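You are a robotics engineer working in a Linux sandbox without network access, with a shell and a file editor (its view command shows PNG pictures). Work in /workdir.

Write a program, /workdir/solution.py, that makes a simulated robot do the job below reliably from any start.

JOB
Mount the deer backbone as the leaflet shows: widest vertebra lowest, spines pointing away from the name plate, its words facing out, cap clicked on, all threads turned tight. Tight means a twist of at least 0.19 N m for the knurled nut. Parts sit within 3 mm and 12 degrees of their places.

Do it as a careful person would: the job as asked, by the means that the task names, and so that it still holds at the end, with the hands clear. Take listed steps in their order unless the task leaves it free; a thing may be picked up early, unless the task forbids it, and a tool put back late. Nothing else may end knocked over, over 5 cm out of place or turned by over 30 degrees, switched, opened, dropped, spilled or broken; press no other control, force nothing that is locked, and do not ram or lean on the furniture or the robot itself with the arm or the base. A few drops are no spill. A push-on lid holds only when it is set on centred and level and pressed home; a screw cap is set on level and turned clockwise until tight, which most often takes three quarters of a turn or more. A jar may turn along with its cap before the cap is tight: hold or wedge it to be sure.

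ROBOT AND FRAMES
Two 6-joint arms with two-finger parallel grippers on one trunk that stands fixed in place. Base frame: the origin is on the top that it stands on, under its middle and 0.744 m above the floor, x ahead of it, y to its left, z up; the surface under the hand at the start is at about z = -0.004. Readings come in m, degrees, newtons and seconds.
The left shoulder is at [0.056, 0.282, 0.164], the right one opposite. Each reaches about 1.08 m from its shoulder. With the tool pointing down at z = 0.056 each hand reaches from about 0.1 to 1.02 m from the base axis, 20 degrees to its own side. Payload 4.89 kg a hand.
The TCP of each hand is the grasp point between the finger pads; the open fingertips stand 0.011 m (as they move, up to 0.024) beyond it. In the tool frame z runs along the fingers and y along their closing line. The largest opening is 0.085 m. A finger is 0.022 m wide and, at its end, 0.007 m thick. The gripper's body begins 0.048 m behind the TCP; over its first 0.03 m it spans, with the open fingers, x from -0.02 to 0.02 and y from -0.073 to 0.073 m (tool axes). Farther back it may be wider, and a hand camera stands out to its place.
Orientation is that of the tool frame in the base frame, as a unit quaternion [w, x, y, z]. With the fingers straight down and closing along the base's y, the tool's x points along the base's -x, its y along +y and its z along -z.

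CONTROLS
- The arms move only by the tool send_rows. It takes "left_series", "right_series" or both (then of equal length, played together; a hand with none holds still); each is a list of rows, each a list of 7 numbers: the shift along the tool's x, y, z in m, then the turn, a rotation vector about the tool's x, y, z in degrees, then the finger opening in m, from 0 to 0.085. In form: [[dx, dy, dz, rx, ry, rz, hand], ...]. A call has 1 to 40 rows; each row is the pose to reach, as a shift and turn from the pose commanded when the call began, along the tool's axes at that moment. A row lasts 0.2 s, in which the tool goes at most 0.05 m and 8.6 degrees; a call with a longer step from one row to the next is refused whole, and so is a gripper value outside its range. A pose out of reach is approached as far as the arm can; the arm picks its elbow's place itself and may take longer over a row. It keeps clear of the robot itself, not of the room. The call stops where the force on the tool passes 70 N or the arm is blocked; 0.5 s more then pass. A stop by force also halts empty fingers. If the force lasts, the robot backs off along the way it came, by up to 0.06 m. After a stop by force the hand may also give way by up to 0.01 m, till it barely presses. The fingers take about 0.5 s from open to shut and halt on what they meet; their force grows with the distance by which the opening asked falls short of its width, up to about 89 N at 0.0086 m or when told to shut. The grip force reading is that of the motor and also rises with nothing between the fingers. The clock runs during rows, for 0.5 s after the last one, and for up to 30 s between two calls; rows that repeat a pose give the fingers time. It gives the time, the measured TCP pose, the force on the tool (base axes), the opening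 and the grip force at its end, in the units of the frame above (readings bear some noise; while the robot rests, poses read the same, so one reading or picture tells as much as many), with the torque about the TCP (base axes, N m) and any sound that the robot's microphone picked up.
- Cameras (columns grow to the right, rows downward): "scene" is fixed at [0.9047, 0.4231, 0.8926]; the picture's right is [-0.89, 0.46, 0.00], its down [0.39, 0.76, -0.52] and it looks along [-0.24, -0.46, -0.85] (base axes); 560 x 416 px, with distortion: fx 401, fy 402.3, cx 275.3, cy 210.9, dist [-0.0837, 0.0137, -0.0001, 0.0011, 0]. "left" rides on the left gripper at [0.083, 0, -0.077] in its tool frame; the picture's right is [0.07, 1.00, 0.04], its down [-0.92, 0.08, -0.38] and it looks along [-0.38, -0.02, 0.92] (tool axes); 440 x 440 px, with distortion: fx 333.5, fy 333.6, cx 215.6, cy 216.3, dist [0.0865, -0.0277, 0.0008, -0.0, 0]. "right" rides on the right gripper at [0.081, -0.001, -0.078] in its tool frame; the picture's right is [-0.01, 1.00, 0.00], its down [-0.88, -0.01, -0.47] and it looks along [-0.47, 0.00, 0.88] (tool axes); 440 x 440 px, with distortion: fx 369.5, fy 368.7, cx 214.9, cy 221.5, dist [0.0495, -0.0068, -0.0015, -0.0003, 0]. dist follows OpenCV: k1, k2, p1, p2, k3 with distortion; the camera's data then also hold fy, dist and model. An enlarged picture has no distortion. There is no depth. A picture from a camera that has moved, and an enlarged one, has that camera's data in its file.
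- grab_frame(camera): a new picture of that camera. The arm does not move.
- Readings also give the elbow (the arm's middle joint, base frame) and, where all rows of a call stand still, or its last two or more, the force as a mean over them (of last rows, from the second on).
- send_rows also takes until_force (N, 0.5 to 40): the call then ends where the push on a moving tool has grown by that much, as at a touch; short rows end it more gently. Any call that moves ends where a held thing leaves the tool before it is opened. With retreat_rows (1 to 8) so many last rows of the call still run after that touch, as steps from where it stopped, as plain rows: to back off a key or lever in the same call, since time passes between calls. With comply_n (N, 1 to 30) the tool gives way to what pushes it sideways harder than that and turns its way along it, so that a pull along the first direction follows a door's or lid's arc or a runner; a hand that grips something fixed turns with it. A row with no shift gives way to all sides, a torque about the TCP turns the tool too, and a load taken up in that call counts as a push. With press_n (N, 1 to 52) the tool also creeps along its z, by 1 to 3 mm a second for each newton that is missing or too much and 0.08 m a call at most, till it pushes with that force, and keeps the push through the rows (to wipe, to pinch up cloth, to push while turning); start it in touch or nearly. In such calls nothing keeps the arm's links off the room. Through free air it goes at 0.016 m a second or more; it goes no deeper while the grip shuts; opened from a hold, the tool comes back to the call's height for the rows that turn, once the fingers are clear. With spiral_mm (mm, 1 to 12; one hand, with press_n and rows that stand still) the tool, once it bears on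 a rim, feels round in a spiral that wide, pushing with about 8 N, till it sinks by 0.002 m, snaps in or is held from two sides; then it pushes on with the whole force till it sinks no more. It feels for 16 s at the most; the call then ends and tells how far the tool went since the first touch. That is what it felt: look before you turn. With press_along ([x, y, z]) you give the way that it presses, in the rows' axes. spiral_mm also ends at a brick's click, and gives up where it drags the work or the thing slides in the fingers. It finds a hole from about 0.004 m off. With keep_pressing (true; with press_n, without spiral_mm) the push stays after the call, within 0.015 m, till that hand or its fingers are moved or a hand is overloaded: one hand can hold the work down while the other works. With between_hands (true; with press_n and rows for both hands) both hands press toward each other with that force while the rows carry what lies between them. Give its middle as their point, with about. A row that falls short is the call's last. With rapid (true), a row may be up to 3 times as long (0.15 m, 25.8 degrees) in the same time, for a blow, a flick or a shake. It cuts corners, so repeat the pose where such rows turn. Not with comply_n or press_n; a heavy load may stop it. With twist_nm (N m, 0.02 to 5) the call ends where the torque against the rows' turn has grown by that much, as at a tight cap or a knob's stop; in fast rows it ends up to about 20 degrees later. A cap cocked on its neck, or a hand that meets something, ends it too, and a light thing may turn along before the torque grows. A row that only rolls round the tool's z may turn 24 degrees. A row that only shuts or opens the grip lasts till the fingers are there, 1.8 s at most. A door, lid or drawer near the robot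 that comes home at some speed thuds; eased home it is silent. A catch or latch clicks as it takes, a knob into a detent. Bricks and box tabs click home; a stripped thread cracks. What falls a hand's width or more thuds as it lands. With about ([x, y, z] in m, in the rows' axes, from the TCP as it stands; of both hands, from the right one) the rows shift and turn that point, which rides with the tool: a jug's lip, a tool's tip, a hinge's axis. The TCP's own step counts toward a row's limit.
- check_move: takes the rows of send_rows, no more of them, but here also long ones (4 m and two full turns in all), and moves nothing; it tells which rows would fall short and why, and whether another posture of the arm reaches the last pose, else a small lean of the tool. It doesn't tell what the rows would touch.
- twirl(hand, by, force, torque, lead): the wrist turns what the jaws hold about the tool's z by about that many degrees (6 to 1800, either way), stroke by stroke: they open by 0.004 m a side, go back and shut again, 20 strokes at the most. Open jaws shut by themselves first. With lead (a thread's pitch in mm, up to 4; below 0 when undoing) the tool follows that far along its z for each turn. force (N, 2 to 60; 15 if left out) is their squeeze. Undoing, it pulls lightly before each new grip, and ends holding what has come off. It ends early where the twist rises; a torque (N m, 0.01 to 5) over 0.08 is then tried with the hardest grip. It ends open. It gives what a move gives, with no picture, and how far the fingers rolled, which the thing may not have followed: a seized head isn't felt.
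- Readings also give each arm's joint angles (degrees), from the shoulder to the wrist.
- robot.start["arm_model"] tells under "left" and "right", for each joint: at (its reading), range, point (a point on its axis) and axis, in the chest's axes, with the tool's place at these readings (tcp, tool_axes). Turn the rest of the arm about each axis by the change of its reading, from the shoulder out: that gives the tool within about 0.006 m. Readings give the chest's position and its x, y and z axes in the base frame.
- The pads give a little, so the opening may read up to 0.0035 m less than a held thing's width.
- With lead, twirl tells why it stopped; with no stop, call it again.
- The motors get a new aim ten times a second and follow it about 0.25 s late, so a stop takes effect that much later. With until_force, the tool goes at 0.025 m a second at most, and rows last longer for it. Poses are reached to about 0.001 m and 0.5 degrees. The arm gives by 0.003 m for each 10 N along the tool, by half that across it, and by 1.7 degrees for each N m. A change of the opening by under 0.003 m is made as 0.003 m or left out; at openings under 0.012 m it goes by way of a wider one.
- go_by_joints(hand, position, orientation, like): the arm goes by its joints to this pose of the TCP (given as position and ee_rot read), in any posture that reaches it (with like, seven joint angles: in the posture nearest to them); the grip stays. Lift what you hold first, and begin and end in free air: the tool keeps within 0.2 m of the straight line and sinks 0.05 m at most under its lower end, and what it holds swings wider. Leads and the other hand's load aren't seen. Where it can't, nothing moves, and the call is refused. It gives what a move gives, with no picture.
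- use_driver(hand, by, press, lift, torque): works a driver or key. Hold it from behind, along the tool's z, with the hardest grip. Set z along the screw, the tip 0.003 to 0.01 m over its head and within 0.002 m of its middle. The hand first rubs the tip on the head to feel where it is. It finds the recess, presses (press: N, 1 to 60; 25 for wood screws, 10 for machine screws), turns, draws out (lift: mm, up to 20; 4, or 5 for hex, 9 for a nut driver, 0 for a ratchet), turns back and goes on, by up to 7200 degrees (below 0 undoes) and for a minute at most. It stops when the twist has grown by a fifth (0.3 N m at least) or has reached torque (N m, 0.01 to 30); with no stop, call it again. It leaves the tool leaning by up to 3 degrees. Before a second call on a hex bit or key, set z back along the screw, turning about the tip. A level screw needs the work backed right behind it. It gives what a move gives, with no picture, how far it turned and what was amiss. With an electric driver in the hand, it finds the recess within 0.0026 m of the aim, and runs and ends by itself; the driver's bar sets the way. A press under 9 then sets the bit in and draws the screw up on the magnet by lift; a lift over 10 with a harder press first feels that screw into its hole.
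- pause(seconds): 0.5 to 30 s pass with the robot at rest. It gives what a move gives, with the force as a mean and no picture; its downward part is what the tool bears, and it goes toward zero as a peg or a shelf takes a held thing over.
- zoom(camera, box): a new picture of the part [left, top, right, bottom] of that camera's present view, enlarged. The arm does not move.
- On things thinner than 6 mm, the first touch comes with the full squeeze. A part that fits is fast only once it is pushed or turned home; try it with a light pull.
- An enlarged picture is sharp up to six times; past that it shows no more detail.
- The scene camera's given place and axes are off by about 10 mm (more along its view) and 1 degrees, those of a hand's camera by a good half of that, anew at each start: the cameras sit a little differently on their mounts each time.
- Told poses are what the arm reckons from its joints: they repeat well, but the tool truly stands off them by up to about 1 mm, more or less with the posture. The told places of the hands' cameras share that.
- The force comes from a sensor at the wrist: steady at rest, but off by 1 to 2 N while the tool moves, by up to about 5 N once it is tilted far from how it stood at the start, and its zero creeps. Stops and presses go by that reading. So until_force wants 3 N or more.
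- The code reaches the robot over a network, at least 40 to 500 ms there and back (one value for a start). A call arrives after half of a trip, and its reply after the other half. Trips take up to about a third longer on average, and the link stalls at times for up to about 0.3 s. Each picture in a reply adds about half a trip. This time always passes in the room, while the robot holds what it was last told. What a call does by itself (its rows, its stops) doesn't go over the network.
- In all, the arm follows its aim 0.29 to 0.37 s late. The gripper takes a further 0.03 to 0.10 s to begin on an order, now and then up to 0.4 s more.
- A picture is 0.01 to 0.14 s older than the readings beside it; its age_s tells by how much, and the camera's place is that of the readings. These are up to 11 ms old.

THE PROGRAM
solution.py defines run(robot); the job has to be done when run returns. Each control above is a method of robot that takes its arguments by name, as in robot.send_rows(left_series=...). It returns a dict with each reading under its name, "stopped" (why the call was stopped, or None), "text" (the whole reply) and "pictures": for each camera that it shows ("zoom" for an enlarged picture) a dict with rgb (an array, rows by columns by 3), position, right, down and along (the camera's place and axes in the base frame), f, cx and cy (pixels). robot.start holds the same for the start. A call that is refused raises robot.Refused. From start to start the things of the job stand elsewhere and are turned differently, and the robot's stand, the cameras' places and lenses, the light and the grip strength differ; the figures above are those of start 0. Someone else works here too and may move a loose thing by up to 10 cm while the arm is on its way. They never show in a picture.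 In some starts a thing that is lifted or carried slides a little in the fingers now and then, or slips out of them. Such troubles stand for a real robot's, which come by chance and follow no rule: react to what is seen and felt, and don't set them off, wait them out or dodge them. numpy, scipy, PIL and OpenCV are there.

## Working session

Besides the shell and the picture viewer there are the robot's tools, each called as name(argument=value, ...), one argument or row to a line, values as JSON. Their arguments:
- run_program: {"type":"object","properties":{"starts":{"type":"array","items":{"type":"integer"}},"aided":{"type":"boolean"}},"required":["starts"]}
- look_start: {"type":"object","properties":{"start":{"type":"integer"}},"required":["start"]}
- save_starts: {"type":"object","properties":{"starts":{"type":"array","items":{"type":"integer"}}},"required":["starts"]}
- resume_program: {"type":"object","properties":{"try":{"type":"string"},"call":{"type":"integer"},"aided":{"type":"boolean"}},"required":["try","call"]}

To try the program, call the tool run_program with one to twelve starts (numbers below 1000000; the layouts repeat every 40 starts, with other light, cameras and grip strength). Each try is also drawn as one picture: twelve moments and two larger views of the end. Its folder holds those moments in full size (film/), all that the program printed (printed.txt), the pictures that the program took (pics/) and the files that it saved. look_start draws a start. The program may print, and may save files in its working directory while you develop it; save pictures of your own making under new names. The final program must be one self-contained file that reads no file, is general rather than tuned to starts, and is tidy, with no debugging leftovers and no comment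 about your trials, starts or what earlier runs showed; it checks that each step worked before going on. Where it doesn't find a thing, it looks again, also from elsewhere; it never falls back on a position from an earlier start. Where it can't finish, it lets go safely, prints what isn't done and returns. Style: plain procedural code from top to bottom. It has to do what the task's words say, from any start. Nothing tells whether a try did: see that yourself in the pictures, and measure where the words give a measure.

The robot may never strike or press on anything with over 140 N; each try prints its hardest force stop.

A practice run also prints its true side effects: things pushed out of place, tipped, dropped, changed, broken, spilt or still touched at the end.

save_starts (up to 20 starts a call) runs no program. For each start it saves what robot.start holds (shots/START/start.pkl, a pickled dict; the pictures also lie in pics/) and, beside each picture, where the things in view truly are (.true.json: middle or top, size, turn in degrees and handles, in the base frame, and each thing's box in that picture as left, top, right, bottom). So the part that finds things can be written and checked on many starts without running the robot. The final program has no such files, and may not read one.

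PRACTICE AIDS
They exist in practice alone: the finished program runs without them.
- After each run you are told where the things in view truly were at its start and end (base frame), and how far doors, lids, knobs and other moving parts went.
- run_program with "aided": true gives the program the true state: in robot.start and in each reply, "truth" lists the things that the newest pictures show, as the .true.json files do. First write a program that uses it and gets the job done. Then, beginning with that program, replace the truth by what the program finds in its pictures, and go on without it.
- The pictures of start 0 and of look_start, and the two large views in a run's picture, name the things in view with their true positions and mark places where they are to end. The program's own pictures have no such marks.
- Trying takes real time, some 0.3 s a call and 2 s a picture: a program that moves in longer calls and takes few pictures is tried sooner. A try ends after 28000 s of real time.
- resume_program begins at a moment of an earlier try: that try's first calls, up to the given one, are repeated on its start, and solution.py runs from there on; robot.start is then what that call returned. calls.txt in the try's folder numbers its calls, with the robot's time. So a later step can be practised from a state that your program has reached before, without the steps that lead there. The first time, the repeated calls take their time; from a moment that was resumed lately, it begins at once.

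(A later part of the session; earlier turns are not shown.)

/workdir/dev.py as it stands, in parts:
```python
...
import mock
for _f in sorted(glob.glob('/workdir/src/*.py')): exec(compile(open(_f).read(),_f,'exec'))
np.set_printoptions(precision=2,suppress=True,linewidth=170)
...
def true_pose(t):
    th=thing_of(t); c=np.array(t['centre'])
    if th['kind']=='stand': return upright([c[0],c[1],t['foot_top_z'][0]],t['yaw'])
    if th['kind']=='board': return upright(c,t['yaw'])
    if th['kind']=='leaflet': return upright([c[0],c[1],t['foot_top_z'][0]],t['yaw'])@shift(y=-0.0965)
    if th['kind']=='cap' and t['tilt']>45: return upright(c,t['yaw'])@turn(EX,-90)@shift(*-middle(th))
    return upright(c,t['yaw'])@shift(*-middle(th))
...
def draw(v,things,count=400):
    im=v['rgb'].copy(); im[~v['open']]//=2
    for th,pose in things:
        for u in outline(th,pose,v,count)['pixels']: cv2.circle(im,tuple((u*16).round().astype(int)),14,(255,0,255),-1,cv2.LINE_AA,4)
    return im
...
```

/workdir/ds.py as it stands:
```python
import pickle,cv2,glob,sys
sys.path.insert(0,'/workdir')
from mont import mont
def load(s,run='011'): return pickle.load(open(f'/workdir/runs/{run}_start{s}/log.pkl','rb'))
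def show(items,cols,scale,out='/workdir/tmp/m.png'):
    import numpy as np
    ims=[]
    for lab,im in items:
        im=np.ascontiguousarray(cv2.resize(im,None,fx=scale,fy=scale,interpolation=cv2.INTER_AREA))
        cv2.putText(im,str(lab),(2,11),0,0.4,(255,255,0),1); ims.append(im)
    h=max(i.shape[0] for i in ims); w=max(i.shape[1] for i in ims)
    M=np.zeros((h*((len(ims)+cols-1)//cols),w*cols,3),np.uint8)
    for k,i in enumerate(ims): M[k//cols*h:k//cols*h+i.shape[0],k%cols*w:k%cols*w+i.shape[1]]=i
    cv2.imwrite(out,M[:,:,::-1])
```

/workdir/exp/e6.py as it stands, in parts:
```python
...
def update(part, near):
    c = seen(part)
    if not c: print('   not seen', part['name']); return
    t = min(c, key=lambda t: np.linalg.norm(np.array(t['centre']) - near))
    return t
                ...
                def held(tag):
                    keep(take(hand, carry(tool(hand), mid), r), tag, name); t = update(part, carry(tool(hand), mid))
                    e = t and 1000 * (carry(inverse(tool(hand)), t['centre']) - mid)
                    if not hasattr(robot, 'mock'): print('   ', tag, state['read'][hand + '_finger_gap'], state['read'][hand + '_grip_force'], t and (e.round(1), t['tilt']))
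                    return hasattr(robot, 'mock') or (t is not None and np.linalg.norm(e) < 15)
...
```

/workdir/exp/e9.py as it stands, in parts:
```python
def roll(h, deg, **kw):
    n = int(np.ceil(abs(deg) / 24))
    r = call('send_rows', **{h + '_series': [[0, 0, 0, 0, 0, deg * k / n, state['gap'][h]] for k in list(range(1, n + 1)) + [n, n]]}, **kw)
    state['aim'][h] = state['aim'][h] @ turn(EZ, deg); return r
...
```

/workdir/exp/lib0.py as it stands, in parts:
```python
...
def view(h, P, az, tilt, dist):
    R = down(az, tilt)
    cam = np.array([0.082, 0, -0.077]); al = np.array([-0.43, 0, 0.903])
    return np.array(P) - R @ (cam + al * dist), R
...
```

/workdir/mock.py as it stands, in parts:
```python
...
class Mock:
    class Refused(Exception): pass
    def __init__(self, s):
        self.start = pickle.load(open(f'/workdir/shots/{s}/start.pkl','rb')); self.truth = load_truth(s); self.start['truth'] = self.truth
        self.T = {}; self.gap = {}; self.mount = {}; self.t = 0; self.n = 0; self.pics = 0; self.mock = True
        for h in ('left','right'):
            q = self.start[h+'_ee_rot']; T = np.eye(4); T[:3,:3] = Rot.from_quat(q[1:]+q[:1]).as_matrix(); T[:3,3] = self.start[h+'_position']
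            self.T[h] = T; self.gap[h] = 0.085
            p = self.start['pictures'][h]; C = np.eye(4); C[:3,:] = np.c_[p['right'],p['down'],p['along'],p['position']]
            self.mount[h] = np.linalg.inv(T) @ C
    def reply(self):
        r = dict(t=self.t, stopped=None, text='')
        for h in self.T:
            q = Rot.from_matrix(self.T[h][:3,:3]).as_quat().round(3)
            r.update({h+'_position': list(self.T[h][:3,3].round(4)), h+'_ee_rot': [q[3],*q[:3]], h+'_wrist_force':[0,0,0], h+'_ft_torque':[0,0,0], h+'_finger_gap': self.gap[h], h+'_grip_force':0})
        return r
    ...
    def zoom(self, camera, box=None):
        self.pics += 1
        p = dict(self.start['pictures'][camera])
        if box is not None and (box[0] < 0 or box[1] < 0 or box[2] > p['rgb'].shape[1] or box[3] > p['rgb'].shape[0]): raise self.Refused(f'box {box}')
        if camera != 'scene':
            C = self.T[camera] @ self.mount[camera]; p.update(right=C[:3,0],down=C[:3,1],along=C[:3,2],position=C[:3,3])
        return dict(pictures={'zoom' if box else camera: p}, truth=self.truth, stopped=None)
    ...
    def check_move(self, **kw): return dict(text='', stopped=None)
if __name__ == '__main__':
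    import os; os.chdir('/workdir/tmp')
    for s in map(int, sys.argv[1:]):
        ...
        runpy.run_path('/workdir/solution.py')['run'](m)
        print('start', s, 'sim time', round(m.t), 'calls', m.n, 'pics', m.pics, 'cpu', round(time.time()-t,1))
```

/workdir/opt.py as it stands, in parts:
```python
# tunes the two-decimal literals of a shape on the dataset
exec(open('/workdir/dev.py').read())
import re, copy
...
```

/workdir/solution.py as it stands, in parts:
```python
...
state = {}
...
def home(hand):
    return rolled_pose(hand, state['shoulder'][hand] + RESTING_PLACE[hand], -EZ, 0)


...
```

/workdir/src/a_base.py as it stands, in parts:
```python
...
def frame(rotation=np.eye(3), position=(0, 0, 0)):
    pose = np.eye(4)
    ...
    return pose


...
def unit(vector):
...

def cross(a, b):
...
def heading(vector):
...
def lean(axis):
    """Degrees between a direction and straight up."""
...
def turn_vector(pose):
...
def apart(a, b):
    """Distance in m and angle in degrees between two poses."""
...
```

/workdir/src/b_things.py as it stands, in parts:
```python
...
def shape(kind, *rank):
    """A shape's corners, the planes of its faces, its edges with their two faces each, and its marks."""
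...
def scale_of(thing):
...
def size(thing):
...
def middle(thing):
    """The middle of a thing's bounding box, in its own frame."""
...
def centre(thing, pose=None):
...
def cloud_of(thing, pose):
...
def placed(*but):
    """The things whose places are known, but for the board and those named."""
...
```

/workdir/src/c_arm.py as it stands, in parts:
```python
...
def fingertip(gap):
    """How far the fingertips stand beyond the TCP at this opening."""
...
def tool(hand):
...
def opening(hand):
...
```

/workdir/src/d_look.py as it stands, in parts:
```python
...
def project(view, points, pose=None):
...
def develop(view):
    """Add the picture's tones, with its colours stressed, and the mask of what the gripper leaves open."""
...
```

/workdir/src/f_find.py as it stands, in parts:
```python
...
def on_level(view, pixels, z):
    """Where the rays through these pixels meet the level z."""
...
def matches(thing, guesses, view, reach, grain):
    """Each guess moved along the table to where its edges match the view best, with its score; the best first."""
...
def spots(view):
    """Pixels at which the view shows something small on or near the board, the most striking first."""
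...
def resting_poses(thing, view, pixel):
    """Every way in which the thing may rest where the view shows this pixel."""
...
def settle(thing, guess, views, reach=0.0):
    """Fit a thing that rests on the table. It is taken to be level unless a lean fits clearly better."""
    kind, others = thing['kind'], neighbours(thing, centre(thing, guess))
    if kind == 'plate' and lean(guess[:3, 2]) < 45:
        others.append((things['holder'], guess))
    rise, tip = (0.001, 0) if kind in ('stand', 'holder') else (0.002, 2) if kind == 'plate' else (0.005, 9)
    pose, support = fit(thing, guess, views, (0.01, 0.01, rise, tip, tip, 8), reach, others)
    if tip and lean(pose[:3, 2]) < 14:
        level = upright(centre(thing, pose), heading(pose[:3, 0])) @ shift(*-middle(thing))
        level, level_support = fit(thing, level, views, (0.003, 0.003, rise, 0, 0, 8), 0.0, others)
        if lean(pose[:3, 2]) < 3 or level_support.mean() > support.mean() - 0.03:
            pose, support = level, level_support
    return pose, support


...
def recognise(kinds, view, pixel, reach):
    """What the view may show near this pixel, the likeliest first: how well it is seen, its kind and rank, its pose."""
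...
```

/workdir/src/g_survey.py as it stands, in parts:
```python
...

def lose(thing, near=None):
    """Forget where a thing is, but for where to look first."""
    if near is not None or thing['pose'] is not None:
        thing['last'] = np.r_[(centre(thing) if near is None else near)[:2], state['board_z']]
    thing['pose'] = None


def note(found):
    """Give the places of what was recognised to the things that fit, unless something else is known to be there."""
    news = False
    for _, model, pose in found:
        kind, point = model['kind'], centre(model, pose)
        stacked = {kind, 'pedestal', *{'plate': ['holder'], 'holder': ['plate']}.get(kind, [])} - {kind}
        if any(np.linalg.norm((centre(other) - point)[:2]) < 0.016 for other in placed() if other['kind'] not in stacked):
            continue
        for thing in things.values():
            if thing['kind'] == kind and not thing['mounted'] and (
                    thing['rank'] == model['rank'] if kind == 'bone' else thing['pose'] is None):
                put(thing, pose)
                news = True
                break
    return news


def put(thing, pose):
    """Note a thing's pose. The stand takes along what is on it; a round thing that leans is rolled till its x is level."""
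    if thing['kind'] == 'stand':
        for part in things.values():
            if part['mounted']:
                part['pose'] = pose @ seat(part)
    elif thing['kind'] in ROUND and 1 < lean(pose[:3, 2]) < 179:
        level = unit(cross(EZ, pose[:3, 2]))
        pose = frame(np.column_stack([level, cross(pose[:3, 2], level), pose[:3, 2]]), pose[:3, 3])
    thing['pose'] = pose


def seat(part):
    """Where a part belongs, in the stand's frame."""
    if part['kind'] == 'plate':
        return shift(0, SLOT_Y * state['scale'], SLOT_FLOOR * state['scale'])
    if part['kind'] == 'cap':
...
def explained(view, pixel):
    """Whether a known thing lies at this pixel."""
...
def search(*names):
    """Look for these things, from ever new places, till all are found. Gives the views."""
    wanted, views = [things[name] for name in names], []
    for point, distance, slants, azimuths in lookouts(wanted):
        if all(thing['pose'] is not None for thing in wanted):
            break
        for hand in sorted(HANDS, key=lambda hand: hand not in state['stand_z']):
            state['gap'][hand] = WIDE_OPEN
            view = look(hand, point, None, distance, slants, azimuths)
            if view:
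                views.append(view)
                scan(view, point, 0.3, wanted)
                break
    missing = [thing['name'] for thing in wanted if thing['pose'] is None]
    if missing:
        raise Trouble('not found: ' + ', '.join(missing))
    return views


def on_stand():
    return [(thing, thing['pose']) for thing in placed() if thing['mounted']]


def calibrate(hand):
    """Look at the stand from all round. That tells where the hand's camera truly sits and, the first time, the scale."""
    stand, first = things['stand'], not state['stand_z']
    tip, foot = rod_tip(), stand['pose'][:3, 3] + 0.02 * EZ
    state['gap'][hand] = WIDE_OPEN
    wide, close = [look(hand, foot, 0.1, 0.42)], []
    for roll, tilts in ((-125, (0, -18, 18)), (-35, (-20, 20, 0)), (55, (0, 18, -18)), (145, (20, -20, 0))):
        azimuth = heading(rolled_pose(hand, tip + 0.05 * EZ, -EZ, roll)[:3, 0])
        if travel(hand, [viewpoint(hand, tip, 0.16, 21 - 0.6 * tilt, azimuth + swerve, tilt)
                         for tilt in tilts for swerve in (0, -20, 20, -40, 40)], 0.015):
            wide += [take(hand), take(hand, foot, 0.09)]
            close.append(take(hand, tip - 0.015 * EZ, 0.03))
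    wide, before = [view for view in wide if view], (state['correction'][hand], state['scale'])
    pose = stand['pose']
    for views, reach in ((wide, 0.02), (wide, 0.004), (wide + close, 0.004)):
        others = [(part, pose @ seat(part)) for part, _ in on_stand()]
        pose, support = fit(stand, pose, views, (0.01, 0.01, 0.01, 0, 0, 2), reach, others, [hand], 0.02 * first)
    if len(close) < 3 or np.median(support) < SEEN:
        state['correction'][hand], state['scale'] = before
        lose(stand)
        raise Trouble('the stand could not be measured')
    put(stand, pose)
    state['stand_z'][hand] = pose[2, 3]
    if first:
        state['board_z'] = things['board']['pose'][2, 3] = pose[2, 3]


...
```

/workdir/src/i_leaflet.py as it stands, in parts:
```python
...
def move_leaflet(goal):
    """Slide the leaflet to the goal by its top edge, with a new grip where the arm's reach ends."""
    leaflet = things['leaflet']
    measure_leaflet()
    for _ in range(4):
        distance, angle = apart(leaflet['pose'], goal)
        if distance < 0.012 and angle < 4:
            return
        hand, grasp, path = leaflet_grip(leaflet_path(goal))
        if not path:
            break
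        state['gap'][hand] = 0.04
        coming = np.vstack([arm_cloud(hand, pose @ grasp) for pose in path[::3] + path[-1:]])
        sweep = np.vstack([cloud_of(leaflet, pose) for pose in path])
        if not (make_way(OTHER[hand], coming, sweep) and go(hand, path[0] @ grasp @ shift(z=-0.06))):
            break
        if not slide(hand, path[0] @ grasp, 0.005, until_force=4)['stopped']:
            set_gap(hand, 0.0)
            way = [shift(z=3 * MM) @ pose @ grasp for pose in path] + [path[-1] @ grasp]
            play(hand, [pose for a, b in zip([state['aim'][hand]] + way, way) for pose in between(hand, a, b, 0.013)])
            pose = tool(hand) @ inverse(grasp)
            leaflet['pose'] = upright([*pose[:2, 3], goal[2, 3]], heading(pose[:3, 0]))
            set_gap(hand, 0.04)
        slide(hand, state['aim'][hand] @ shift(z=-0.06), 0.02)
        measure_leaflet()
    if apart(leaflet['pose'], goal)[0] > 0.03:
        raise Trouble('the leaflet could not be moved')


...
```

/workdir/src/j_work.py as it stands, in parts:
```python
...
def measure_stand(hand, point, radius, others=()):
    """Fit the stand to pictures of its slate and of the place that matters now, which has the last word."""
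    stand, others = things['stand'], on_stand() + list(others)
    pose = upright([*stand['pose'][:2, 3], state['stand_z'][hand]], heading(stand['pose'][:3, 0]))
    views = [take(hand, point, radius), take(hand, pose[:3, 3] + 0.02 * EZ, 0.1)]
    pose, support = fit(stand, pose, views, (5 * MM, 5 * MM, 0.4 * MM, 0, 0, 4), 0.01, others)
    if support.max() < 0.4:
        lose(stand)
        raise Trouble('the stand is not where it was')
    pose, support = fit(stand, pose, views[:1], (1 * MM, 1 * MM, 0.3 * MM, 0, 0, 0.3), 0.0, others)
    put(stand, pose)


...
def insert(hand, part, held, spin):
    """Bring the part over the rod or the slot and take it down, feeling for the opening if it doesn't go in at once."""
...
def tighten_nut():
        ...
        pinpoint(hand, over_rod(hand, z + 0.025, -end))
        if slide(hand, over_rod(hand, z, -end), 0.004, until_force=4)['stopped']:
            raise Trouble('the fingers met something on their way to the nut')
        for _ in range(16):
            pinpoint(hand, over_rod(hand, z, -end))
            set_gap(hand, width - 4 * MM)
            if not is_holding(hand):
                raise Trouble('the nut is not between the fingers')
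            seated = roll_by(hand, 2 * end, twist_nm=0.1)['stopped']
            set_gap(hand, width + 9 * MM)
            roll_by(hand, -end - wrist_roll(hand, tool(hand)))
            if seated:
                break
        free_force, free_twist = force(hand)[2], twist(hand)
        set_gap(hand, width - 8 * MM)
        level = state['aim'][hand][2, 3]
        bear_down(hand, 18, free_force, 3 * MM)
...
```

View /workdir/start0/pics/000_scene.png

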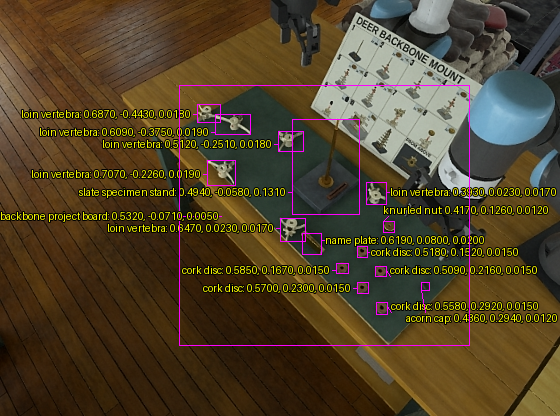

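```bash
cd /workdir && cat > .gitignore <<'E'
runs/
tmp/
shots/
pics/
start0/
__pycache__/
E
git add -A >/dev/null 2>&1; git -c user.name=me -c user.email=me@x commit -qm "first full program" ; cat > sim.py <<'E'
"""Offline stand-in: renders the nominal shapes, with crude grasping. Catches logic errors only."""
import sys,glob,time,pickle,os,types
import numpy as np, cv2
import mock
from scipy.spatial import ConvexHull
def load_src(extra=()):
    m=types.ModuleType('sol')
    for f in sorted(glob.glob('/workdir/src/*.py'))+list(extra): exec(compile(open(f).read(),f,'exec'),m.__dict__)
    return m
W=load_src()
shift,turn,upright,carry,inverse,EX,EY,EZ,MM=W.shift,W.turn,W.upright,W.carry,W.inverse,W.EX,W.EY,W.EZ,W.MM
KIND={'slate':'stand','loin ':'bone','cork ':'disc','name ':'plate','knurl':'nut','acorn':'cap'}
COL=dict(stand=(70,72,85),bone=(215,205,175),disc=(160,110,70),nut=(170,140,50),cap=(35,35,38),plate=(150,110,40),holder=(120,80,50),pedestal=(90,70,50),leaflet=(250,250,245),board=(60,95,80))
HULLS={}
def hulls(t):
    key=(t['kind'],t['rank'] if t['kind']=='bone' else None)
    if key not in HULLS:
        s,m=W.KINDS[t['kind']][0](*([t['rank']] if t['kind']=='bone' else []))
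        HULLS[key]=([ConvexHull(x*MM) for x in s],m)
    return HULLS[key]
class Sim(mock.Mock):
    def __init__(self,s,seed=0,events=()):
        super().__init__(s); self.rng=rng=np.random.default_rng(s+100*seed); T=self.truth; self.events=list(events)
        st=[t for t in T if 'slate' in t['name']][0]; W.state.update(scale=st['size'][2]/0.2513,board_z=st['foot_top_z'][0]); z=W.state['board_z']
        self.w=w=[]
        for t in T:
            k=KIND.get(t['name'][:5])
            if not k: continue
            th=dict(kind=k,name=k,rank=int(round((126.3-1000*t['size'][0]/W.state['scale'])/14.6)),on=False); c=np.array(t['centre'])
            if k=='stand': th['pose']=upright([c[0],c[1],z],t['yaw'])
            elif k=='cap': th['pose']=upright(c,t['yaw'])@turn(EX,-90)@shift(*-W.middle(th))
            else: th['pose']=upright(c,t['yaw'])@shift(*-W.middle(th))
            w.append(th)
            if k=='disc': w.append(dict(kind='pedestal',pose=th['pose'].copy()))
            if k=='plate': w.append(dict(kind='holder',pose=upright([c[0],c[1],z],t['yaw'])))
        b=[t for t in T if 'board' in t['name']]; l=[t for t in T if 'leaflet' in t['name']]
        if l: L=upright([*l[0]['centre'][:2],z-0.009],l[0]['yaw'])@shift(y=-0.0965)
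        if b: B=upright([*b[0]['centre'][:2],z],b[0]['yaw'])
        if not b and not l:
            P=np.array([t['pose'][:2,3] for t in w],np.float32); (x,y),(a,c),yaw=cv2.minAreaRect(P); yaw=(yaw if a>c else yaw+90)%180; B=upright([x,y,z],yaw)
        if not l: L=B@shift(-0.02,0.205,-0.009)
        elif not b: B=L@shift(0.03,-0.2,0.009)
        if s==0: L=upright([0.224,-0.165,z-0.009],105)@shift(y=-0.0965)
        if os.path.exists(f'/workdir/tmp/bl{s}.pkl'):
            B,L=pickle.load(open(f'/workdir/tmp/bl{s}.pkl','rb')); B[2,3]=z; L[2,3]=z-0.009
        w+=[dict(kind='board',pose=B),dict(kind='leaflet',pose=L)]
        self.by={t['kind']:t for t in w}; self.home=L.copy()
        self.err={h:shift(*rng.normal(0,0.004,3))@turn(rng.normal(0,0.45,3),1) for h in self.T}
        self.held={h:None for h in self.T}; self.stack=30.5*MM*W.state['scale']; self.turned=0; self.clicked=False; self.heard=None; self.F={h:0 for h in self.T}; self.Q={h:0 for h in self.T}
        self.log=[]
    def reply(self,stopped=None):
        r=super().reply(); r['stopped']=stopped
        for h in self.T: r[h+'_wrist_force']=[0,0,self.F[h]]; r[h+'_ft_torque']=[0,0,self.Q[h]]
        if self.heard: r['heard']=self.heard; self.heard=None
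        return r
    def send_rows(self,left_series=None,right_series=None,**kw):
        h='left' if left_series else 'right'; rows=left_series or right_series; g0=self.gap[h]; T0=self.T[h].copy(); stopped=None; k=W.state['scale']
        super().send_rows(left_series,right_series); g=self.gap[h]; T=self.T[h]; stand=self.by['stand']['pose']
        if 'until_force' in kw: self.t+=max(0,np.linalg.norm(T[:3,3]-T0[:3,3])/0.025-0.2*len(rows))
        self.log.append((h,[T0@shift(*r[:3])@turn(r[3:6],1) for r in rows],g,self.held[h] and self.held[h][0]))
        if self.held[h] is None and g<g0-0.002:
            for t in self.w:
                if t['kind'] in ('stand','board','holder','pedestal'): continue
                p=carry(inverse(T),W.cloud_of(t,t['pose'])[:,:3]); m=(abs(p[:,0])<(0.02 if t['kind']=='leaflet' else 0.011))&(p[:,2]<W.fingertip(g))&(p[:,2]>-0.015)&(abs(p[:,1])<g0/2)
                if m.any() and np.ptp(p[m,1])+0.001>g:
                    t['pose']=T@shift(y=-(p[m,1].max()+p[m,1].min())/2)@inverse(T)@t['pose'] if not t.get('on') else t['pose']
                    self.held[h]=(t,inverse(T)@t['pose'],np.ptp(p[m,1])); break
        self.F[h]=0; self.Q[h]=0
        if self.held[h]:
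            t,rel,wd=self.held[h]
            if t.get('on') and t['kind']=='nut':
                if g<wd:
                    d=rows[-1][5]; room=2900-self.turned
                    if 'twist_nm' in kw and d>room+12: self.T[h]=T0@turn(EZ,room+12); d=room+12; stopped='twist'
                    self.turned+=d; self.Q[h]=0.008*max(0,self.turned-2900); t['pose']=stand@shift(z=self.stack+0.006*max(0,1-self.turned/2900))
                    self.F[h]=max(0,(t['pose'][2,3]-(T@rel)[2,3])*8000) if self.turned>=2900 else 0
            elif not t.get('on'): t['pose']=T@rel
            if g<wd+0.001:
                self.gap[h]=max(g,wd-0.002)
                if not t.get('on') and t['kind']!='leaflet':
                    low=W.cloud_of(t,t['pose'])[:,2].min()-W.state['board_z']; loc=inverse(stand)@t['pose']
                    if t['kind']=='plate' and np.hypot(loc[0,3],loc[1,3]-W.SLOT_Y*k)<0.002: low=loc[2,3]-W.SLOT_FLOOR*k
                    if t['kind']=='cap' and np.hypot(*loc[:2,3])<0.002: low=loc[2,3]-(W.ROD_TOP-0.007)*k
                    if 'until_force' in kw and low<0: self.T[h]=shift(z=-low)@T; t['pose']=self.T[h]@rel; stopped='touch'
                    for e in list(self.events):
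                        if e[0]=='slip' and e[1]==t['kind'] and t['pose'][2,3]>0.1:
                            self.events.remove(e); self.release(t); self.held[h]=None; self.gap[h]=g; stopped='the thing left the tool'
            else: self.held[h]=None; self.release(t)
        else:
            cap=self.by['cap']
            if cap['on'] and g<0.003 and np.linalg.norm(T[:2,3]-cap['pose'][:2,3])<0.01:
                pen=cap['pose'][2,3]+W.size(cap)[2]-(T[2,3]-W.fingertip(0))
                if 'until_force' in kw and pen>0.001: self.T[h]=shift(z=pen-0.001)@T; pen=0.001; stopped='touch'
                self.F[h]=max(0,pen*5000)
                if self.F[h]>30 and not self.clicked: self.clicked=True; self.heard='click'
            for e in list(self.events):
                t=self.by[e[1]]
                if e[0]=='move' and np.linalg.norm(T[:3,3]-t['pose'][:3,3])<0.1:
                    self.events.remove(e); t['pose']=shift(*e[2])@t['pose']
        return self.reply(stopped)
    def release(self,t):
        if t.get('on'): return
        stand=self.by['stand']['pose']; loc=inverse(stand)@t['pose']; k=W.state['scale']
        if t['kind']=='leaflet': t['pose']=upright([*t['pose'][:2,3],self.home[2,3]],W.heading(t['pose'][:3,0])); print('  SIM leaflet at',np.round(W.apart(t['pose'],self.home),3))
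        elif t['kind']=='plate' and np.hypot(loc[0,3],loc[1,3]-W.SLOT_Y*k)<0.004 or np.hypot(*loc[:2,3])<0.004:
            print('  SIM mounted',t['kind'],t['rank'] if t['kind']=='bone' else '',(loc[:3,3]*1000).round(1),W.turn_vector(loc).round(1),'t',round(self.t)); t['on']=True
            if t['kind'] in ('bone','disc'): t['pose']=stand@shift(z=self.stack); self.stack+=W.size(t)[2]
            if t['kind']=='nut': t['pose']=stand@shift(z=self.stack+0.006)
        else:
            low=W.cloud_of(t,t['pose'])[:,2].min()-W.state['board_z']; t['pose']=shift(z=-low)@t['pose']; print('  SIM released',t['kind'],'from',round(low,4))
    def zoom(self,camera,box=None):
        self.pics+=1; self.t+=0.4; p=dict(self.start['pictures'][camera]); n=p['rgb'].shape[0]
        if box is None: box=[0,0,n,n]; key=camera
        else: key='zoom'
        if min(box)<0 or max(box)>n: raise self.Refused(f'box {box}')
        m=n/(box[2]-box[0]); C=self.T[camera]@self.mount[camera]
        p.update(right=C[:3,0],down=C[:3,1],along=C[:3,2],position=C[:3,3],f=p['f']*m,cx=(p['cx']+.5-box[0])*m-.5,cy=(p['cy']+.5-box[1])*m-.5)
        im=self.render(C@self.err[camera],2*p['f'],2*p['cx']+.5,2*p['cy']+.5,2*n)
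        im=cv2.GaussianBlur(cv2.resize(im,(n,n),interpolation=cv2.INTER_AREA),(0,0),0.8)
        p['rgb']=np.clip(im+self.rng.normal(0,2,im.shape),0,255).astype(np.uint8)
        return dict(pictures={key:p},stopped=None)
    def render(self,C,f,cx,cy,n):
        im=np.empty((n,n,3),np.float32); im[:]=(150,110,50); Z=np.full((n,n),9,np.float32); B=inverse(C); light=B[:3,:3]@W.unit(np.array([0.4,0.3,1]))
        u=((np.arange(n)-cx)/f).astype(np.float32); v=((np.arange(n)-cy)/f).astype(np.float32)
        def paint(polys,planes,cols):
            clipped=[]
            for P in polys:
                if P[:,2].min()<0.02:
                    Q=[]
                    for a,b in zip(P,np.roll(P,-1,0)):
                        if a[2]>=0.02: Q.append(a)
                        if (a[2]>=0.02)!=(b[2]>=0.02): Q.append(a+(b-a)*(0.02-a[2])/(b[2]-a[2]))
                    P=np.array(Q).reshape(-1,3)
                clipped.append(P[:,:2]/P[:,2:]*f+[cx,cy])
            if not clipped: return
            A=np.vstack(clipped)
            if not len(A): return
            x0,y0=np.clip(A.min(0),0,n).astype(int); x1,y1=np.clip(A.max(0)+2,0,n).astype(int)
            if x1<=x0 or y1<=y0: return
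            I=np.zeros((y1-y0,x1-x0),np.int32)
            for i,P in enumerate(clipped):
                if len(P): cv2.fillConvexPoly(I,np.round((P-[x0,y0])*16).astype(np.int32),i+1,cv2.LINE_8,4)
            r,c=np.nonzero(I); e=planes[I[r,c]-1]; i=I[r,c]-1; r+=y0; c+=x0
            z=-e[:,3]/np.minimum(e[:,0]*u[c]+e[:,1]*v[r]+e[:,2],-1e-6); ok=z<Z[r,c]
            Z[r[ok],c[ok]]=z[ok]; im[r[ok],c[ok]]=cols[i[ok]]
        for t in self.w:
            M=B@t['pose']; k=W.scale_of(t); H,marks=hulls(t); c=carry(M,W.middle(t)); R=np.linalg.norm(W.size(t))/2
            if c[2]>R and (np.abs(c[:2]/c[2]*f+[cx,cy]-n/2)>n/2+1.5*f*R/(c[2]-R)).any(): continue
            for j,h in enumerate(H):
                N=h.equations[:,:3]@M[:3,:3].T; d=h.equations[:,3]*k-N@M[:3,3]; fr=d>1e-5; P=carry(M,h.points*k)
                col=np.array((170,130,50) if t['kind']=='stand' and j else COL[t['kind']])
                paint(P[h.simplices[fr]],np.c_[N,d][fr],col*(0.5+0.5*np.clip(N[fr]@light,0,1))[:,None])
            for j,(loop,nor,dep) in enumerate(marks+([(np.array([[-a,-1.5,z0],[a,-1.5,z0],[a,-1.5,z1],[-a,-1.5,z1]]),-EY,0.01) for a,z0,z1 in ((11.4,21,26),(18,12.2,16.6))] if t['kind']=='plate' else [])):
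                N=M[:3,:3]@nor; P=carry(M,loop*MM*k); d=-N@(P[0]+N*(dep*k+0.1+0.1*(dep>0))*MM)
                col=np.array(COL[t['kind']])*(0.25 if dep else 1.4 if t['kind'] in ('plate','cap') else 0.65)
                if d>0: paint([P],np.array([[*N,d]]),col[None])
        return im
if __name__=='__main__':
    os.chdir('/workdir/tmp')
    ev=eval(os.environ.get('EV','()'))
    for s in map(int,sys.argv[1:]):
        S=load_src(['/workdir/exp/dbg.py']); m=Sim(s,events=ev); t=time.time(); del m.start['truth']
        try: S.run(m)
        finally: print('START',s,'sim time',round(m.t),'calls',m.n,'pics',m.pics,'cpu',round(time.time()-t,1),'on',sum(bool(t.get('on')) for t in m.w),'leaflet',np.round(W.apart(m.by['leaflet']['pose'],m.home),3))
E
cat > exp/dbg.py <<'E'


# ---------------------------------------------------------------- development log
import pickle, time, traceback
np.set_printoptions(precision=2, suppress=True, linewidth=200)
DBG = {'views': [], 'lines': [], 't': 0.0, 'truth': None, 'depth': 0, 'stack': [], 'calls': 0, 'fits': []}


def say(*a):
    DBG['lines'].append(f"{DBG['t']:7.1f} c{DBG['calls']:<4d}" + '  ' * DBG['depth'] + ' '.join(map(str, a)))
    with open('log.txt', 'a') as f:
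        f.write(DBG['lines'][-1] + '\n')


def brief(x):
    if isinstance(x, np.ndarray) and x.shape == (4, 4):
        return f'<{x[0,3]*1000:.1f} {x[1,3]*1000:.1f} {x[2,3]*1000:.1f} y{heading(x[:3,0]):.1f} l{lean(x[:3,2]):.1f}>'
    if isinstance(x, dict):
        if 'rgb' in x: return f"view{x.get('n')}"
        if 'kind' in x: return x.get('name') or f"{x['kind']}{x['rank']}"
        return '{' + ' '.join(f'{k}={brief(v)}' for k, v in x.items() if k != 'poses') + '}'
    if isinstance(x, (list, tuple)): return '[' + ' '.join(brief(v) for v in x[:4]) + (' ..]' if len(x) > 4 else ']')
    if isinstance(x, (float, np.floating)): return f'{x:.4f}'
    if isinstance(x, np.ndarray): return str(x.round(4).tolist()) if x.size < 20 else f'array{x.shape}'
    return str(x)


_call = call
def call(name, **a):
    DBG['calls'] += 1
    r = _call(name, **a)
    if r.get('truth') and r.get('pictures'): DBG['truth'] = r['truth']
    DBG['t'] = r.get('t', DBG['t'])
    if name == 'send_rows':
        h = 'left' if 'left_series' in a else 'right'
        say('.', h[0], len(a[h + '_series']), {k: v for k, v in a.items() if 'series' not in k} or '', brief(tool(h)), f"g{state['gap'][h]*1000:.1f}/{opening(h)*1000:.1f}",
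            'G', r[h + '_grip_force'], 'F', r[h + '_wrist_force'], 'Q', r[h + '_ft_torque'][2], r.get('heard') or '', (r['stopped'] or '')[:70])
    return r


_take = take
def take(*a, **k):
    v = _take(*a, **k)
    v['n'] = len(DBG['views'])
    keep = {key: v[key] for key in ('hand', 'f', 'told', 'centre', 'tool', 'gap', 'n')}
    keep.update(png=cv2.imencode('.png', v['rgb'])[1], tag='/'.join(DBG['stack'][-2:]), truth=DBG['truth'], t=DBG['t'], scale=state['scale'],
                correction=dict(state['correction']), board_z=state['board_z'], stand_z=dict(state['stand_z']),
                things={n: {**t, 'failed': list(t.get('failed', []))} for n, t in things.items()})
    DBG['views'].append(keep)
    return v


_fit = fit
def fit(thing, guess, views, doubt, reach=0.0, others=(), *a, **k):
    r = _fit(thing, guess, views, doubt, reach, others, *a, **k)
    if not {'recognise', 'find_leaflet'} & set(DBG['stack']):
        say('fit', brief(thing), [v['n'] for v in views], brief(guess), '->', brief(r[0]), r[1].round(2))
        DBG['fits'].append(dict(thing={'kind': thing['kind'], 'rank': thing['rank']}, guess=guess, pose=r[0], support=r[1], views=[v['n'] for v in views], by=DBG['stack'][-1],
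                                doubt=doubt, reach=reach, others=[({'kind': t['kind'], 'rank': t['rank']}, p) for t, p in others]))
    return r


def traced(name):
    inner = globals()[name]
    def outer(*a, **k):
        say(name, *map(brief, a)); DBG['depth'] += 1; DBG['stack'].append(name); cpu = time.process_time()
        try:
            r = inner(*a, **k)
            say('=', name, brief(r), f'cpu {time.process_time() - cpu:.1f}')
            return r
        except Trouble as e:
            say('TROUBLE', e)
            raise
        finally:
            DBG['depth'] -= 1; DBG['stack'].pop()
    globals()[name] = outer


for _n in '''overview find_board find_leaflet search scan recognise calibrate survey refit_board make_plan moving_plan measure_leaflet move_leaflet clear_leaflet look_closely
    measure_hold pick_up set_down set_aside measure_stand measure_nut line_up insert check_seat try_mounting hover_over_rod bear_down tighten_nut click_cap press_on press_plate
    seat_offset is_seated finish'''.split():
    if _n in globals(): traced(_n)

_run = run
def run(robot):
    open('log.txt', 'w').close()
    try:
        _run(robot)
    except Exception:
        print(traceback.format_exc()[-1500:])
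    finally:
        pickle.dump({k: DBG[k] for k in ('views', 'fits')}, open('log.pkl', 'wb'))
        print('t', DBG['t'], 'calls', DBG['calls'], 'views', len(DBG['views']), 'cpu', round(time.process_time()))
E
export OMP_NUM_THREADS=1; time python sim.py 0; tail -30 tmp/log.txt
```

```text
Trying again: not found: stand
Trying again: not found: stand
Trying again: not found: stand
Trying again: not found: stand
Giving up: the stand could not be measured
Not mounted: ['vertebra 1', 'cork disc 1', 'vertebra 2', 'cork disc 2', 'vertebra 3', 'cork disc 3', 'vertebra 4', 'cork disc 4', 'vertebra 5', 'cork disc 5', 'vertebra 6', 'nut', 'cap', 'name plate']
t 381.8999999999984 calls 448 views 366 cpu 93
START 0 sim time 385 calls 82 pics 366 cpu 91.7 on 0 leaflet [0. 0.]
  368.2 c434       recognise [stand] view354 [215.5241, 218.1747] 0.0350
  368.2 c434         = recognise [] cpu 0.2
  368.2 c435       recognise [stand] view355 [223.5741, 218.142] 0.0350
  368.2 c435         = recognise [] cpu 0.2
  368.2 c436       recognise [stand] view356 [220.4735, 82.2434] 0.0350
  368.2 c436         = recognise [] cpu 0.1
  368.2 c437       recognise [stand] view357 [67.7759, 228.17] 0.0350
  368.2 c437         = recognise [] cpu 0.1
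  368.2 c438       recognise [stand] view358 [217.9286, 255.6429] 0.0350
  368.2 c438         = recognise [] cpu 0.2
  368.2 c438       = scan None cpu 1.5
  374.0 c439     . l 11  <295.8 191.4 383.9 y-100.0 l180.0> g85.0/85.0 G 0 F [0, 0, 0] Q 0  
  379.3 c440     . r 23  <522.8 -467.1 329.1 y-153.2 l177.8> g85.0/85.0 G 0 F [0, 0, 0] Q 0  
  381.9 c441     . r 9  <580.9 -433.5 309.9 y-100.0 l177.0> g85.0/85.0 G 0 F [0, 0, 0] Q 0  
  381.9 c442     scan view359 [0.5978, -0.3424, 0.005] 0.3000 [stand]
  381.9 c443       recognise [stand] view360 [220.7088, 220.7088] 0.0350
  381.9 c443         = recognise [] cpu 0.2
  381.9 c444       recognise [stand] view361 [220.5577, 220.5577] 0.0350
  381.9 c444         = recognise [] cpu 0.2
  381.9 c445       recognise [stand] view362 [222.3947, 195.3772] 0.0350
  381.9 c445         = recognise [] cpu 0.2
  381.9 c446       recognise [stand] view363 [179.9386, 195.3772] 0.0350
  381.9 c446         = recognise [] cpu 0.2
  381.9 c447       recognise [stand] view364 [222.0731, 219.5] 0.0350
  381.9 c447         = recognise [] cpu 0.2
  381.9 c448       recognise [stand] view365 [219.5, 219.5] 0.0350
  381.9 c448         = recognise [] cpu 0.2
  381.9 c448       = scan None cpu 1.7
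  381.9 c448     TROUBLE not found: stand
  381.9 c448   TROUBLE the stand could not be measuredbash: git: command not found

real	1m32.648s
user	1m30.045s
sys	0m2.640s
```

```bash
cd /workdir && cat > lv.py <<'E'
# usage: lv.py DIR [views...] ; shows logged views with fitted outlines.  exec-able: defines open_log, use
import sys; sys.path.insert(0,'/workdir')
exec(open('/workdir/dev.py').read())
def open_log(d):
    d=d if '/' in d else f'/workdir/runs/{d.split("_")[0]}_start{d.split("_")[1]}'
    L=pickle.load(open(d+'/log.pkl','rb')); return L
def use(L,n):
    v=L['views'][n]; state.update(scale=v['scale'],correction=dict(v['correction']),board_z=v['board_z'],stand_z=v['stand_z']); things.clear(); things.update(v['things'])
    return dev_view(L,n)
def dev_view(L,n):
    v=L['views'][n]
    if 'rgb' not in v: v['rgb']=cv2.imdecode(v['png'],-1); develop(v)
    return v
def pic(L,n,plain=False):
    v=use(L,n); F=[f for f in L['fits'] if n in f['views']]
    if F and F[-1]['by']=='calibrate': use(L,min(max(F[-1]['views'])+1,len(L['views'])-1))
    if F and F[-1]['by']=='measure_hold': v=dict(v,told=inverse(v['tool'])@v['told'])
    T=[(F[-1]['thing'],F[-1]['pose'])] if F else [(t,t['pose']) for t in L['views'][min(n+1,len(L['views'])-1)]['things'].values() if t['pose'] is not None]
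    return (f"{n} {v['tag']}"+(f" {F[-1]['support'][F[-1]['views'].index(n)]:.2f}" if F else ''), v['rgb'] if plain else draw(v,T,150))
if __name__=='__main__':
    L=open_log(sys.argv[1]); ns=[]; plain='p' in sys.argv
    for a in sys.argv[2:]:
        if a=='p': continue
        ns+=list(range(int(a.split('-')[0]),int(a.split('-')[-1])+1)) if a[0].isdigit() else [v['n'] for v in L['views'] if a in v['tag']]
    ns=[n for n in ns if n<len(L['views'])]
    cols=1 if len(ns)==1 else 2 if len(ns) in (2,4) else 3 if len(ns)<7 else 4 if len(ns)<13 else 5
    show([pic(L,n,plain) for n in ns],cols,{1:2,2:1.2,3:1,4:0.8,5:0.65}[cols])
E
grep -v ' \. ' tmp/log.txt | head -30; python lv.py ./tmp 0-5
```

```text
    0.0 c0   survey
    0.0 c0     overview
    7.9 c4       find_board [view0 view1]
    7.9 c4         fit board [0, 1] <535.9 -73.5 5.0 y103.4 l0.0> -> <533.9 -69.7 5.0 y103.2 l0.0> [0.76 0.36]
    7.9 c4         fit board [0, 1] <533.9 -69.7 5.0 y103.2 l0.0> -> <533.9 -69.7 5.0 y103.2 l0.0> [0.76 0.36]
    7.9 c4         = find_board <533.9 -69.7 5.0 y103.2 l0.0> cpu 0.1
    7.9 c4       find_leaflet [view0 view1]
    7.9 c4         = find_leaflet <320.4 -144.3 -4.0 y105.7 l0.0> cpu 0.4
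    7.9 c4       = overview [view0 view1] cpu 0.8
    7.9 c4     search stand
   13.4 c7       scan view2 [0.5339, -0.0697, 0.005] 0.3000 [stand]
   13.4 c8         recognise [stand] view3 [220.8924, 223.6772] 0.0350
   13.4 c8           = recognise [] cpu 0.2
   13.4 c9         recognise [stand] view4 [225.1051, 219.5] 0.0350
   13.4 c9           = recognise [] cpu 0.2
   13.4 c10        recognise [stand] view5 [285.9151, 227.8019] 0.0350
   13.4 c10          = recognise [] cpu 0.2
   13.4 c11        recognise [stand] view6 [216.7327, 216.7327] 0.0350
   13.4 c11          = recognise [] cpu 0.2
   13.4 c12        recognise [stand] view7 [205.4873, 222.3025] 0.0350
   13.4 c12          = recognise [] cpu 0.2
   13.4 c13        recognise [stand] view8 [84.9777, 225.1051] 0.0350
   13.4 c13          = recognise [] cpu 0.2
   13.4 c13        = scan None cpu 1.7
   18.4 c15      scan view9 [0.47, 0.2029, 0.005] 0.3000 [stand]
   18.4 c16        recognise [stand] view10 [319.1226, 216.7327] 0.0350
   18.4 c16          = recognise [] cpu 0.2
   18.4 c17        recognise [stand] view11 [220.8924, 215.3228] 0.0350
   18.4 c17          = recognise [] cpu 0.2
   18.4 c18        recognise [stand] view12 [219.5, 222.2673] 0.0350
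```

View /workdir/tmp/m.png

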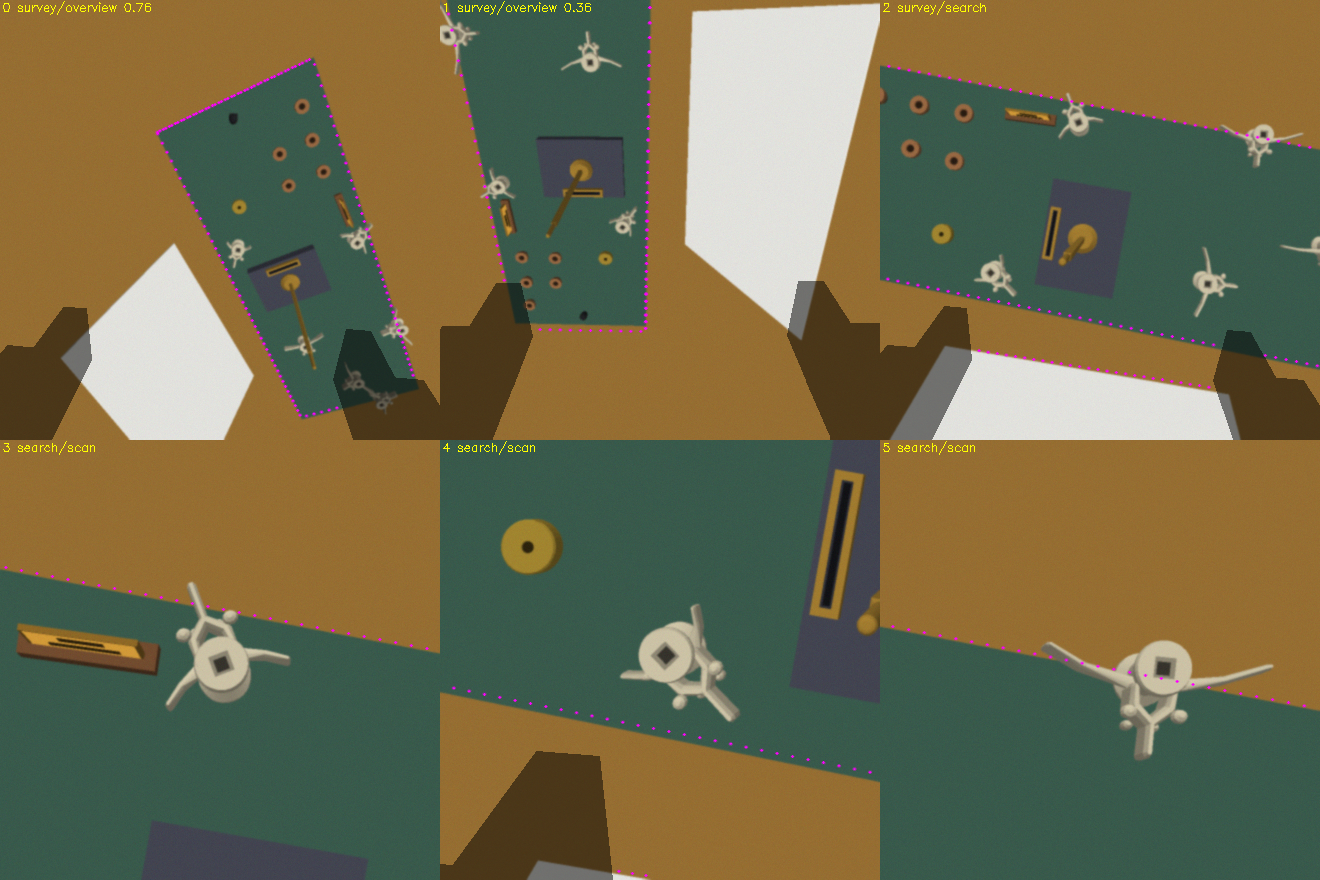

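```bash
cd /workdir && mkdir -p old/src3 && cp src/*.py old/src3/ && cat > ed.py <<'E'
import glob
def rep(old,new,count=1):
    hits=[f for f in sorted(glob.glob('/workdir/src/*.py')) if old in open(f).read()]
    n=sum(open(f).read().count(old) for f in hits)
    assert n==count or (count==0 and n>0),(n,old)
    for f in hits:
        s=open(f).read(); open(f,'w').write(s.replace(old,new))
def redef(name,new):
    import re
    for f in sorted(glob.glob('/workdir/src/*.py')):
        s=open(f).read(); m=re.search(r'^def '+name+r'\(.*?(?=\n\n\n|\n?\Z)',s,re.S|re.M)
        if m:
            new=new.strip('\n'); open(f,'w').write(s[:m.start()]+new+s[m.end()+(0 if new else 3):]); return
    raise KeyError(name)
E
python - <<'E'
from ed import *
redef('lose','''
def lose(thing, near=None):
    """Forget where a thing is, but for where to look first."""
    if near is not None or thing['pose'] is not None:
        thing['last'] = np.r_[(centre(thing) if near is None else near)[:2], state['board_z']]
    for other in things.values():
        if other is thing or other['mounted'] and thing['kind'] == 'stand':
            other['pose'] = None
''')
redef('note','''
def note(found):
    """Give the places of what was recognised to the things that fit, unless something else is known to be there."""
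    news = False
    for _, model, pose in found:
        kind, point = model['kind'], centre(model, pose)
        there = {other['kind'] for other in placed() if np.linalg.norm((centre(other) - point)[:2]) < 0.016}
        fitting = [thing for thing in things.values() if thing['kind'] == kind and not thing['mounted']
                   and (thing['rank'] == model['rank'] if kind == 'bone' else thing['pose'] is None)]
        if fitting and all({kind, other} in ({'plate', 'holder'}, {'disc', 'pedestal'}) for other in there):
            put(fitting[0], pose)
            news = True
    return news
''')
redef('put','''
def put(thing, pose):
    """Note a thing's pose. The stand takes along what is on it; a round thing that leans is rolled till its x is level."""
    if thing['kind'] == 'stand':
        for part, place in riders(pose):
            part['pose'] = place
    elif thing['kind'] in ROUND and 1 < lean(pose[:3, 2]) < 179:
        level = unit(cross(EZ, pose[:3, 2]))
        pose = frame(np.column_stack([level, cross(pose[:3, 2], level), pose[:3, 2]]), pose[:3, 3])
    thing['pose'] = pose


def riders(stand_pose):
    """The mounted parts, with their poses."""
    return [(part, stand_pose @ seat(part)) for part in things.values() if part['mounted']]
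''')
redef('on_stand','')
rep("others = [(part, pose @ seat(part)) for part, _ in on_stand()]\n        pose, support = fit(stand, pose, views, (0.01, 0.01, 0.01, 0, 0, 2), reach, others,","pose, support = fit(stand, pose, views, (0.01, 0.01, 0.01, 0, 0, 2), reach, riders(pose),")
rep("things['stand'], on_stand() + list(others)","things['stand'], riders(things['stand']['pose']) + list(others)")
rep("""        others.append((things['holder'], guess))
""","""        others.append((things['holder'], guess))
    if kind == 'stand':
        others += riders(guess)
""")
redef('scan','''
def scan(view, point, wanted):
    """Enlarge what strikes the eye in this view near the point, and note what it turns out to be."""
    stand, kinds, radius = things['stand'], ['bone', 'disc', 'nut', 'cap', 'plate', 'holder'], 0.075
    pixels = [pixel for pixel in spots(view) if np.linalg.norm(on_level(view, pixel, point[2]) - point) < 0.3]
    if stand['pose'] is None:
        kinds, radius = ['stand'], 0.11
        pixels.sort(key=lambda pixel: -matches(stand, resting_poses(stand, view, pixel), view, 0.03, 2 * MM)[0][0])
    fruitless = 0
    for pixel in pixels:
        if fruitless < 6 and any(thing['pose'] is None for thing in wanted) and not explained(view, pixel):
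            spot = on_level(view, pixel, state['board_z'] + 0.015)
            close = take(view['hand'], spot, radius)
            fruitless += not note(recognise(kinds, close, project(close, spot), 0.035))
''')
rep("scan(view, point, 0.3, wanted)","scan(view, point, wanted)")
E
export OMP_NUM_THREADS=1; time python sim.py 0; grep -v ' \. ' tmp/log.txt | tail -30
```

```text
  SIM mounted bone 0 [  0.1  -0.  186.9] [-0.   0.  -0.1] t 116
Trying again: the cork disc 1 is not where it was
  SIM mounted disc  [  0.1  -0.1 188.5] [  -0.     0.  -110.4] t 164
  SIM released bone from -0.0003
Trying again: the fingers did not close on the vertebra 2 properly
  SIM released bone from -0.0
Trying again: the fingers did not close on the vertebra 2 properly
  SIM released bone from 0.0
Trying again: the fingers did not close on the vertebra 2 properly
  SIM released bone from -0.0
Trying again: the fingers did not close on the vertebra 2 properly
  SIM released bone from -0.0
Trying again: the fingers did not close on the vertebra 2 properly
  SIM released bone from -0.0
Trying again: the fingers did not close on the vertebra 2 properly
  SIM released bone from -0.0
Trying again: the fingers did not close on the vertebra 2 properly
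Giving up: the fingers did not close on the vertebra 2 properly
Not mounted: ['vertebra 2', 'cork disc 2', 'vertebra 3', 'cork disc 3', 'vertebra 4', 'cork disc 4', 'vertebra 5', 'cork disc 5', 'vertebra 6', 'nut', 'cap', 'name plate']
t 270.3 calls 223 views 109 cpu 65
START 0 sim time 271 calls 114 pics 109 cpu 64.7 on 2 leaflet [0. 0.]
  245.2 c204       = measure_hold <0.0 14.2 22.1 y-0.1 l180.0> cpu 0.3
  246.6 c205     TROUBLE the fingers did not close on the vertebra 2 properly
  248.9 c207   TROUBLE the fingers did not close on the vertebra 2 properly
  248.9 c207 try_mounting vertebra 2
  248.9 c207   make_plan vertebra 2
  248.9 c207     = make_plan {cost=9.2514 hand=right grasp={pose=<0.0 14.3 22.6 y0.0 l180.0> width=0.0558 gap=0.0688 cost=0.0000 final=True} spin=0} cpu 0.1
  248.9 c207   clear_leaflet {cost=9.2514 hand=right grasp={pose=<0.0 14.3 22.6 y0.0 l180.0> width=0.0558 gap=0.0688 cost=0.0000 final=True} spin=0}
  248.9 c207     = clear_leaflet None cpu 0.0
  248.9 c207   look_closely right vertebra 2 108.0435
  250.4 c209     recognise [bone] view104 [220.5095, 221.4219] 0.0250
  250.4 c209       = recognise [[0.7274 bone1 <716.8 -222.8 2.2 y108.0 l0.0>] [0.6070 bone2 <716.5 -223.0 4.2 y107.8 l0.0>] [0.5658 bone5 <716.8 -222.8 5.9 y107.9 l0.0>] [0.5485 bone4 <716.7 -222.9 5.4 y107.9 l0.0>] ..] cpu 1.0
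  250.4 c209     = look_closely view104 cpu 1.3
  250.4 c209   make_plan vertebra 2
  250.4 c209     = make_plan {cost=9.2482 hand=right grasp={pose=<0.0 14.3 22.6 y0.0 l180.0> width=0.0558 gap=0.0688 cost=0.0000 final=True} spin=0} cpu 0.1
  250.4 c209   pick_up right vertebra 2 {pose=<0.0 14.3 22.6 y0.0 l180.0> width=0.0558 gap=0.0688 cost=0.0000 final=True} view104
  252.4 c211     fit vertebra 2 [104, 105] <716.8 -222.8 2.2 y108.0 l0.0> -> <716.7 -223.0 4.4 y108.1 l0.3> [0.7  0.75]
  252.4 c211     fit vertebra 2 [104, 105] <716.7 -223.0 4.4 y108.1 l0.0> -> <716.7 -223.0 4.4 y108.1 l0.0> [0.71 0.75]
  258.0 c214     measure_hold right vertebra 2 <0.1 14.3 22.5 y-0.1 l180.0>
  258.0 c215       fit vertebra 2 [106] <0.1 14.3 22.5 y-0.1 l180.0> -> <0.0 14.2 22.0 y-0.1 l179.8> [0.8]
  258.0 c215       fit vertebra 2 [106] <0.0 14.2 22.0 y-0.1 l179.8> -> <0.0 14.2 22.0 y-0.1 l179.8> [0.8]
  258.0 c215       fit vertebra 2 [106] <-0.0 14.2 22.0 y-0.1 l180.0> -> <-0.0 14.2 22.0 y-0.1 l180.0> [0.79]
  258.0 c215       = measure_hold <-0.0 14.2 22.0 y-0.1 l180.0> cpu 0.3
  259.4 c216     TROUBLE the fingers did not close on the vertebra 2 properly
  261.7 c218   TROUBLE the fingers did not close on the vertebra 2 properly
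  261.7 c218 move_leaflet <316.9 -140.5 -4.7 y105.0 l0.0>
  261.7 c218   measure_leaflet
  270.3 c223     find_leaflet [view107 view108] <316.9 -140.5 -4.7 y105.0 l0.0>
  270.3 c223       = find_leaflet <316.7 -140.8 -4.7 y105.0 l0.0> cpu 0.3
  270.3 c223     = measure_leaflet None cpu 0.8
  270.3 c223   = move_leaflet None cpu 0.8
real	1m5.434s
user	1m4.857s
sys	0m0.616s
```

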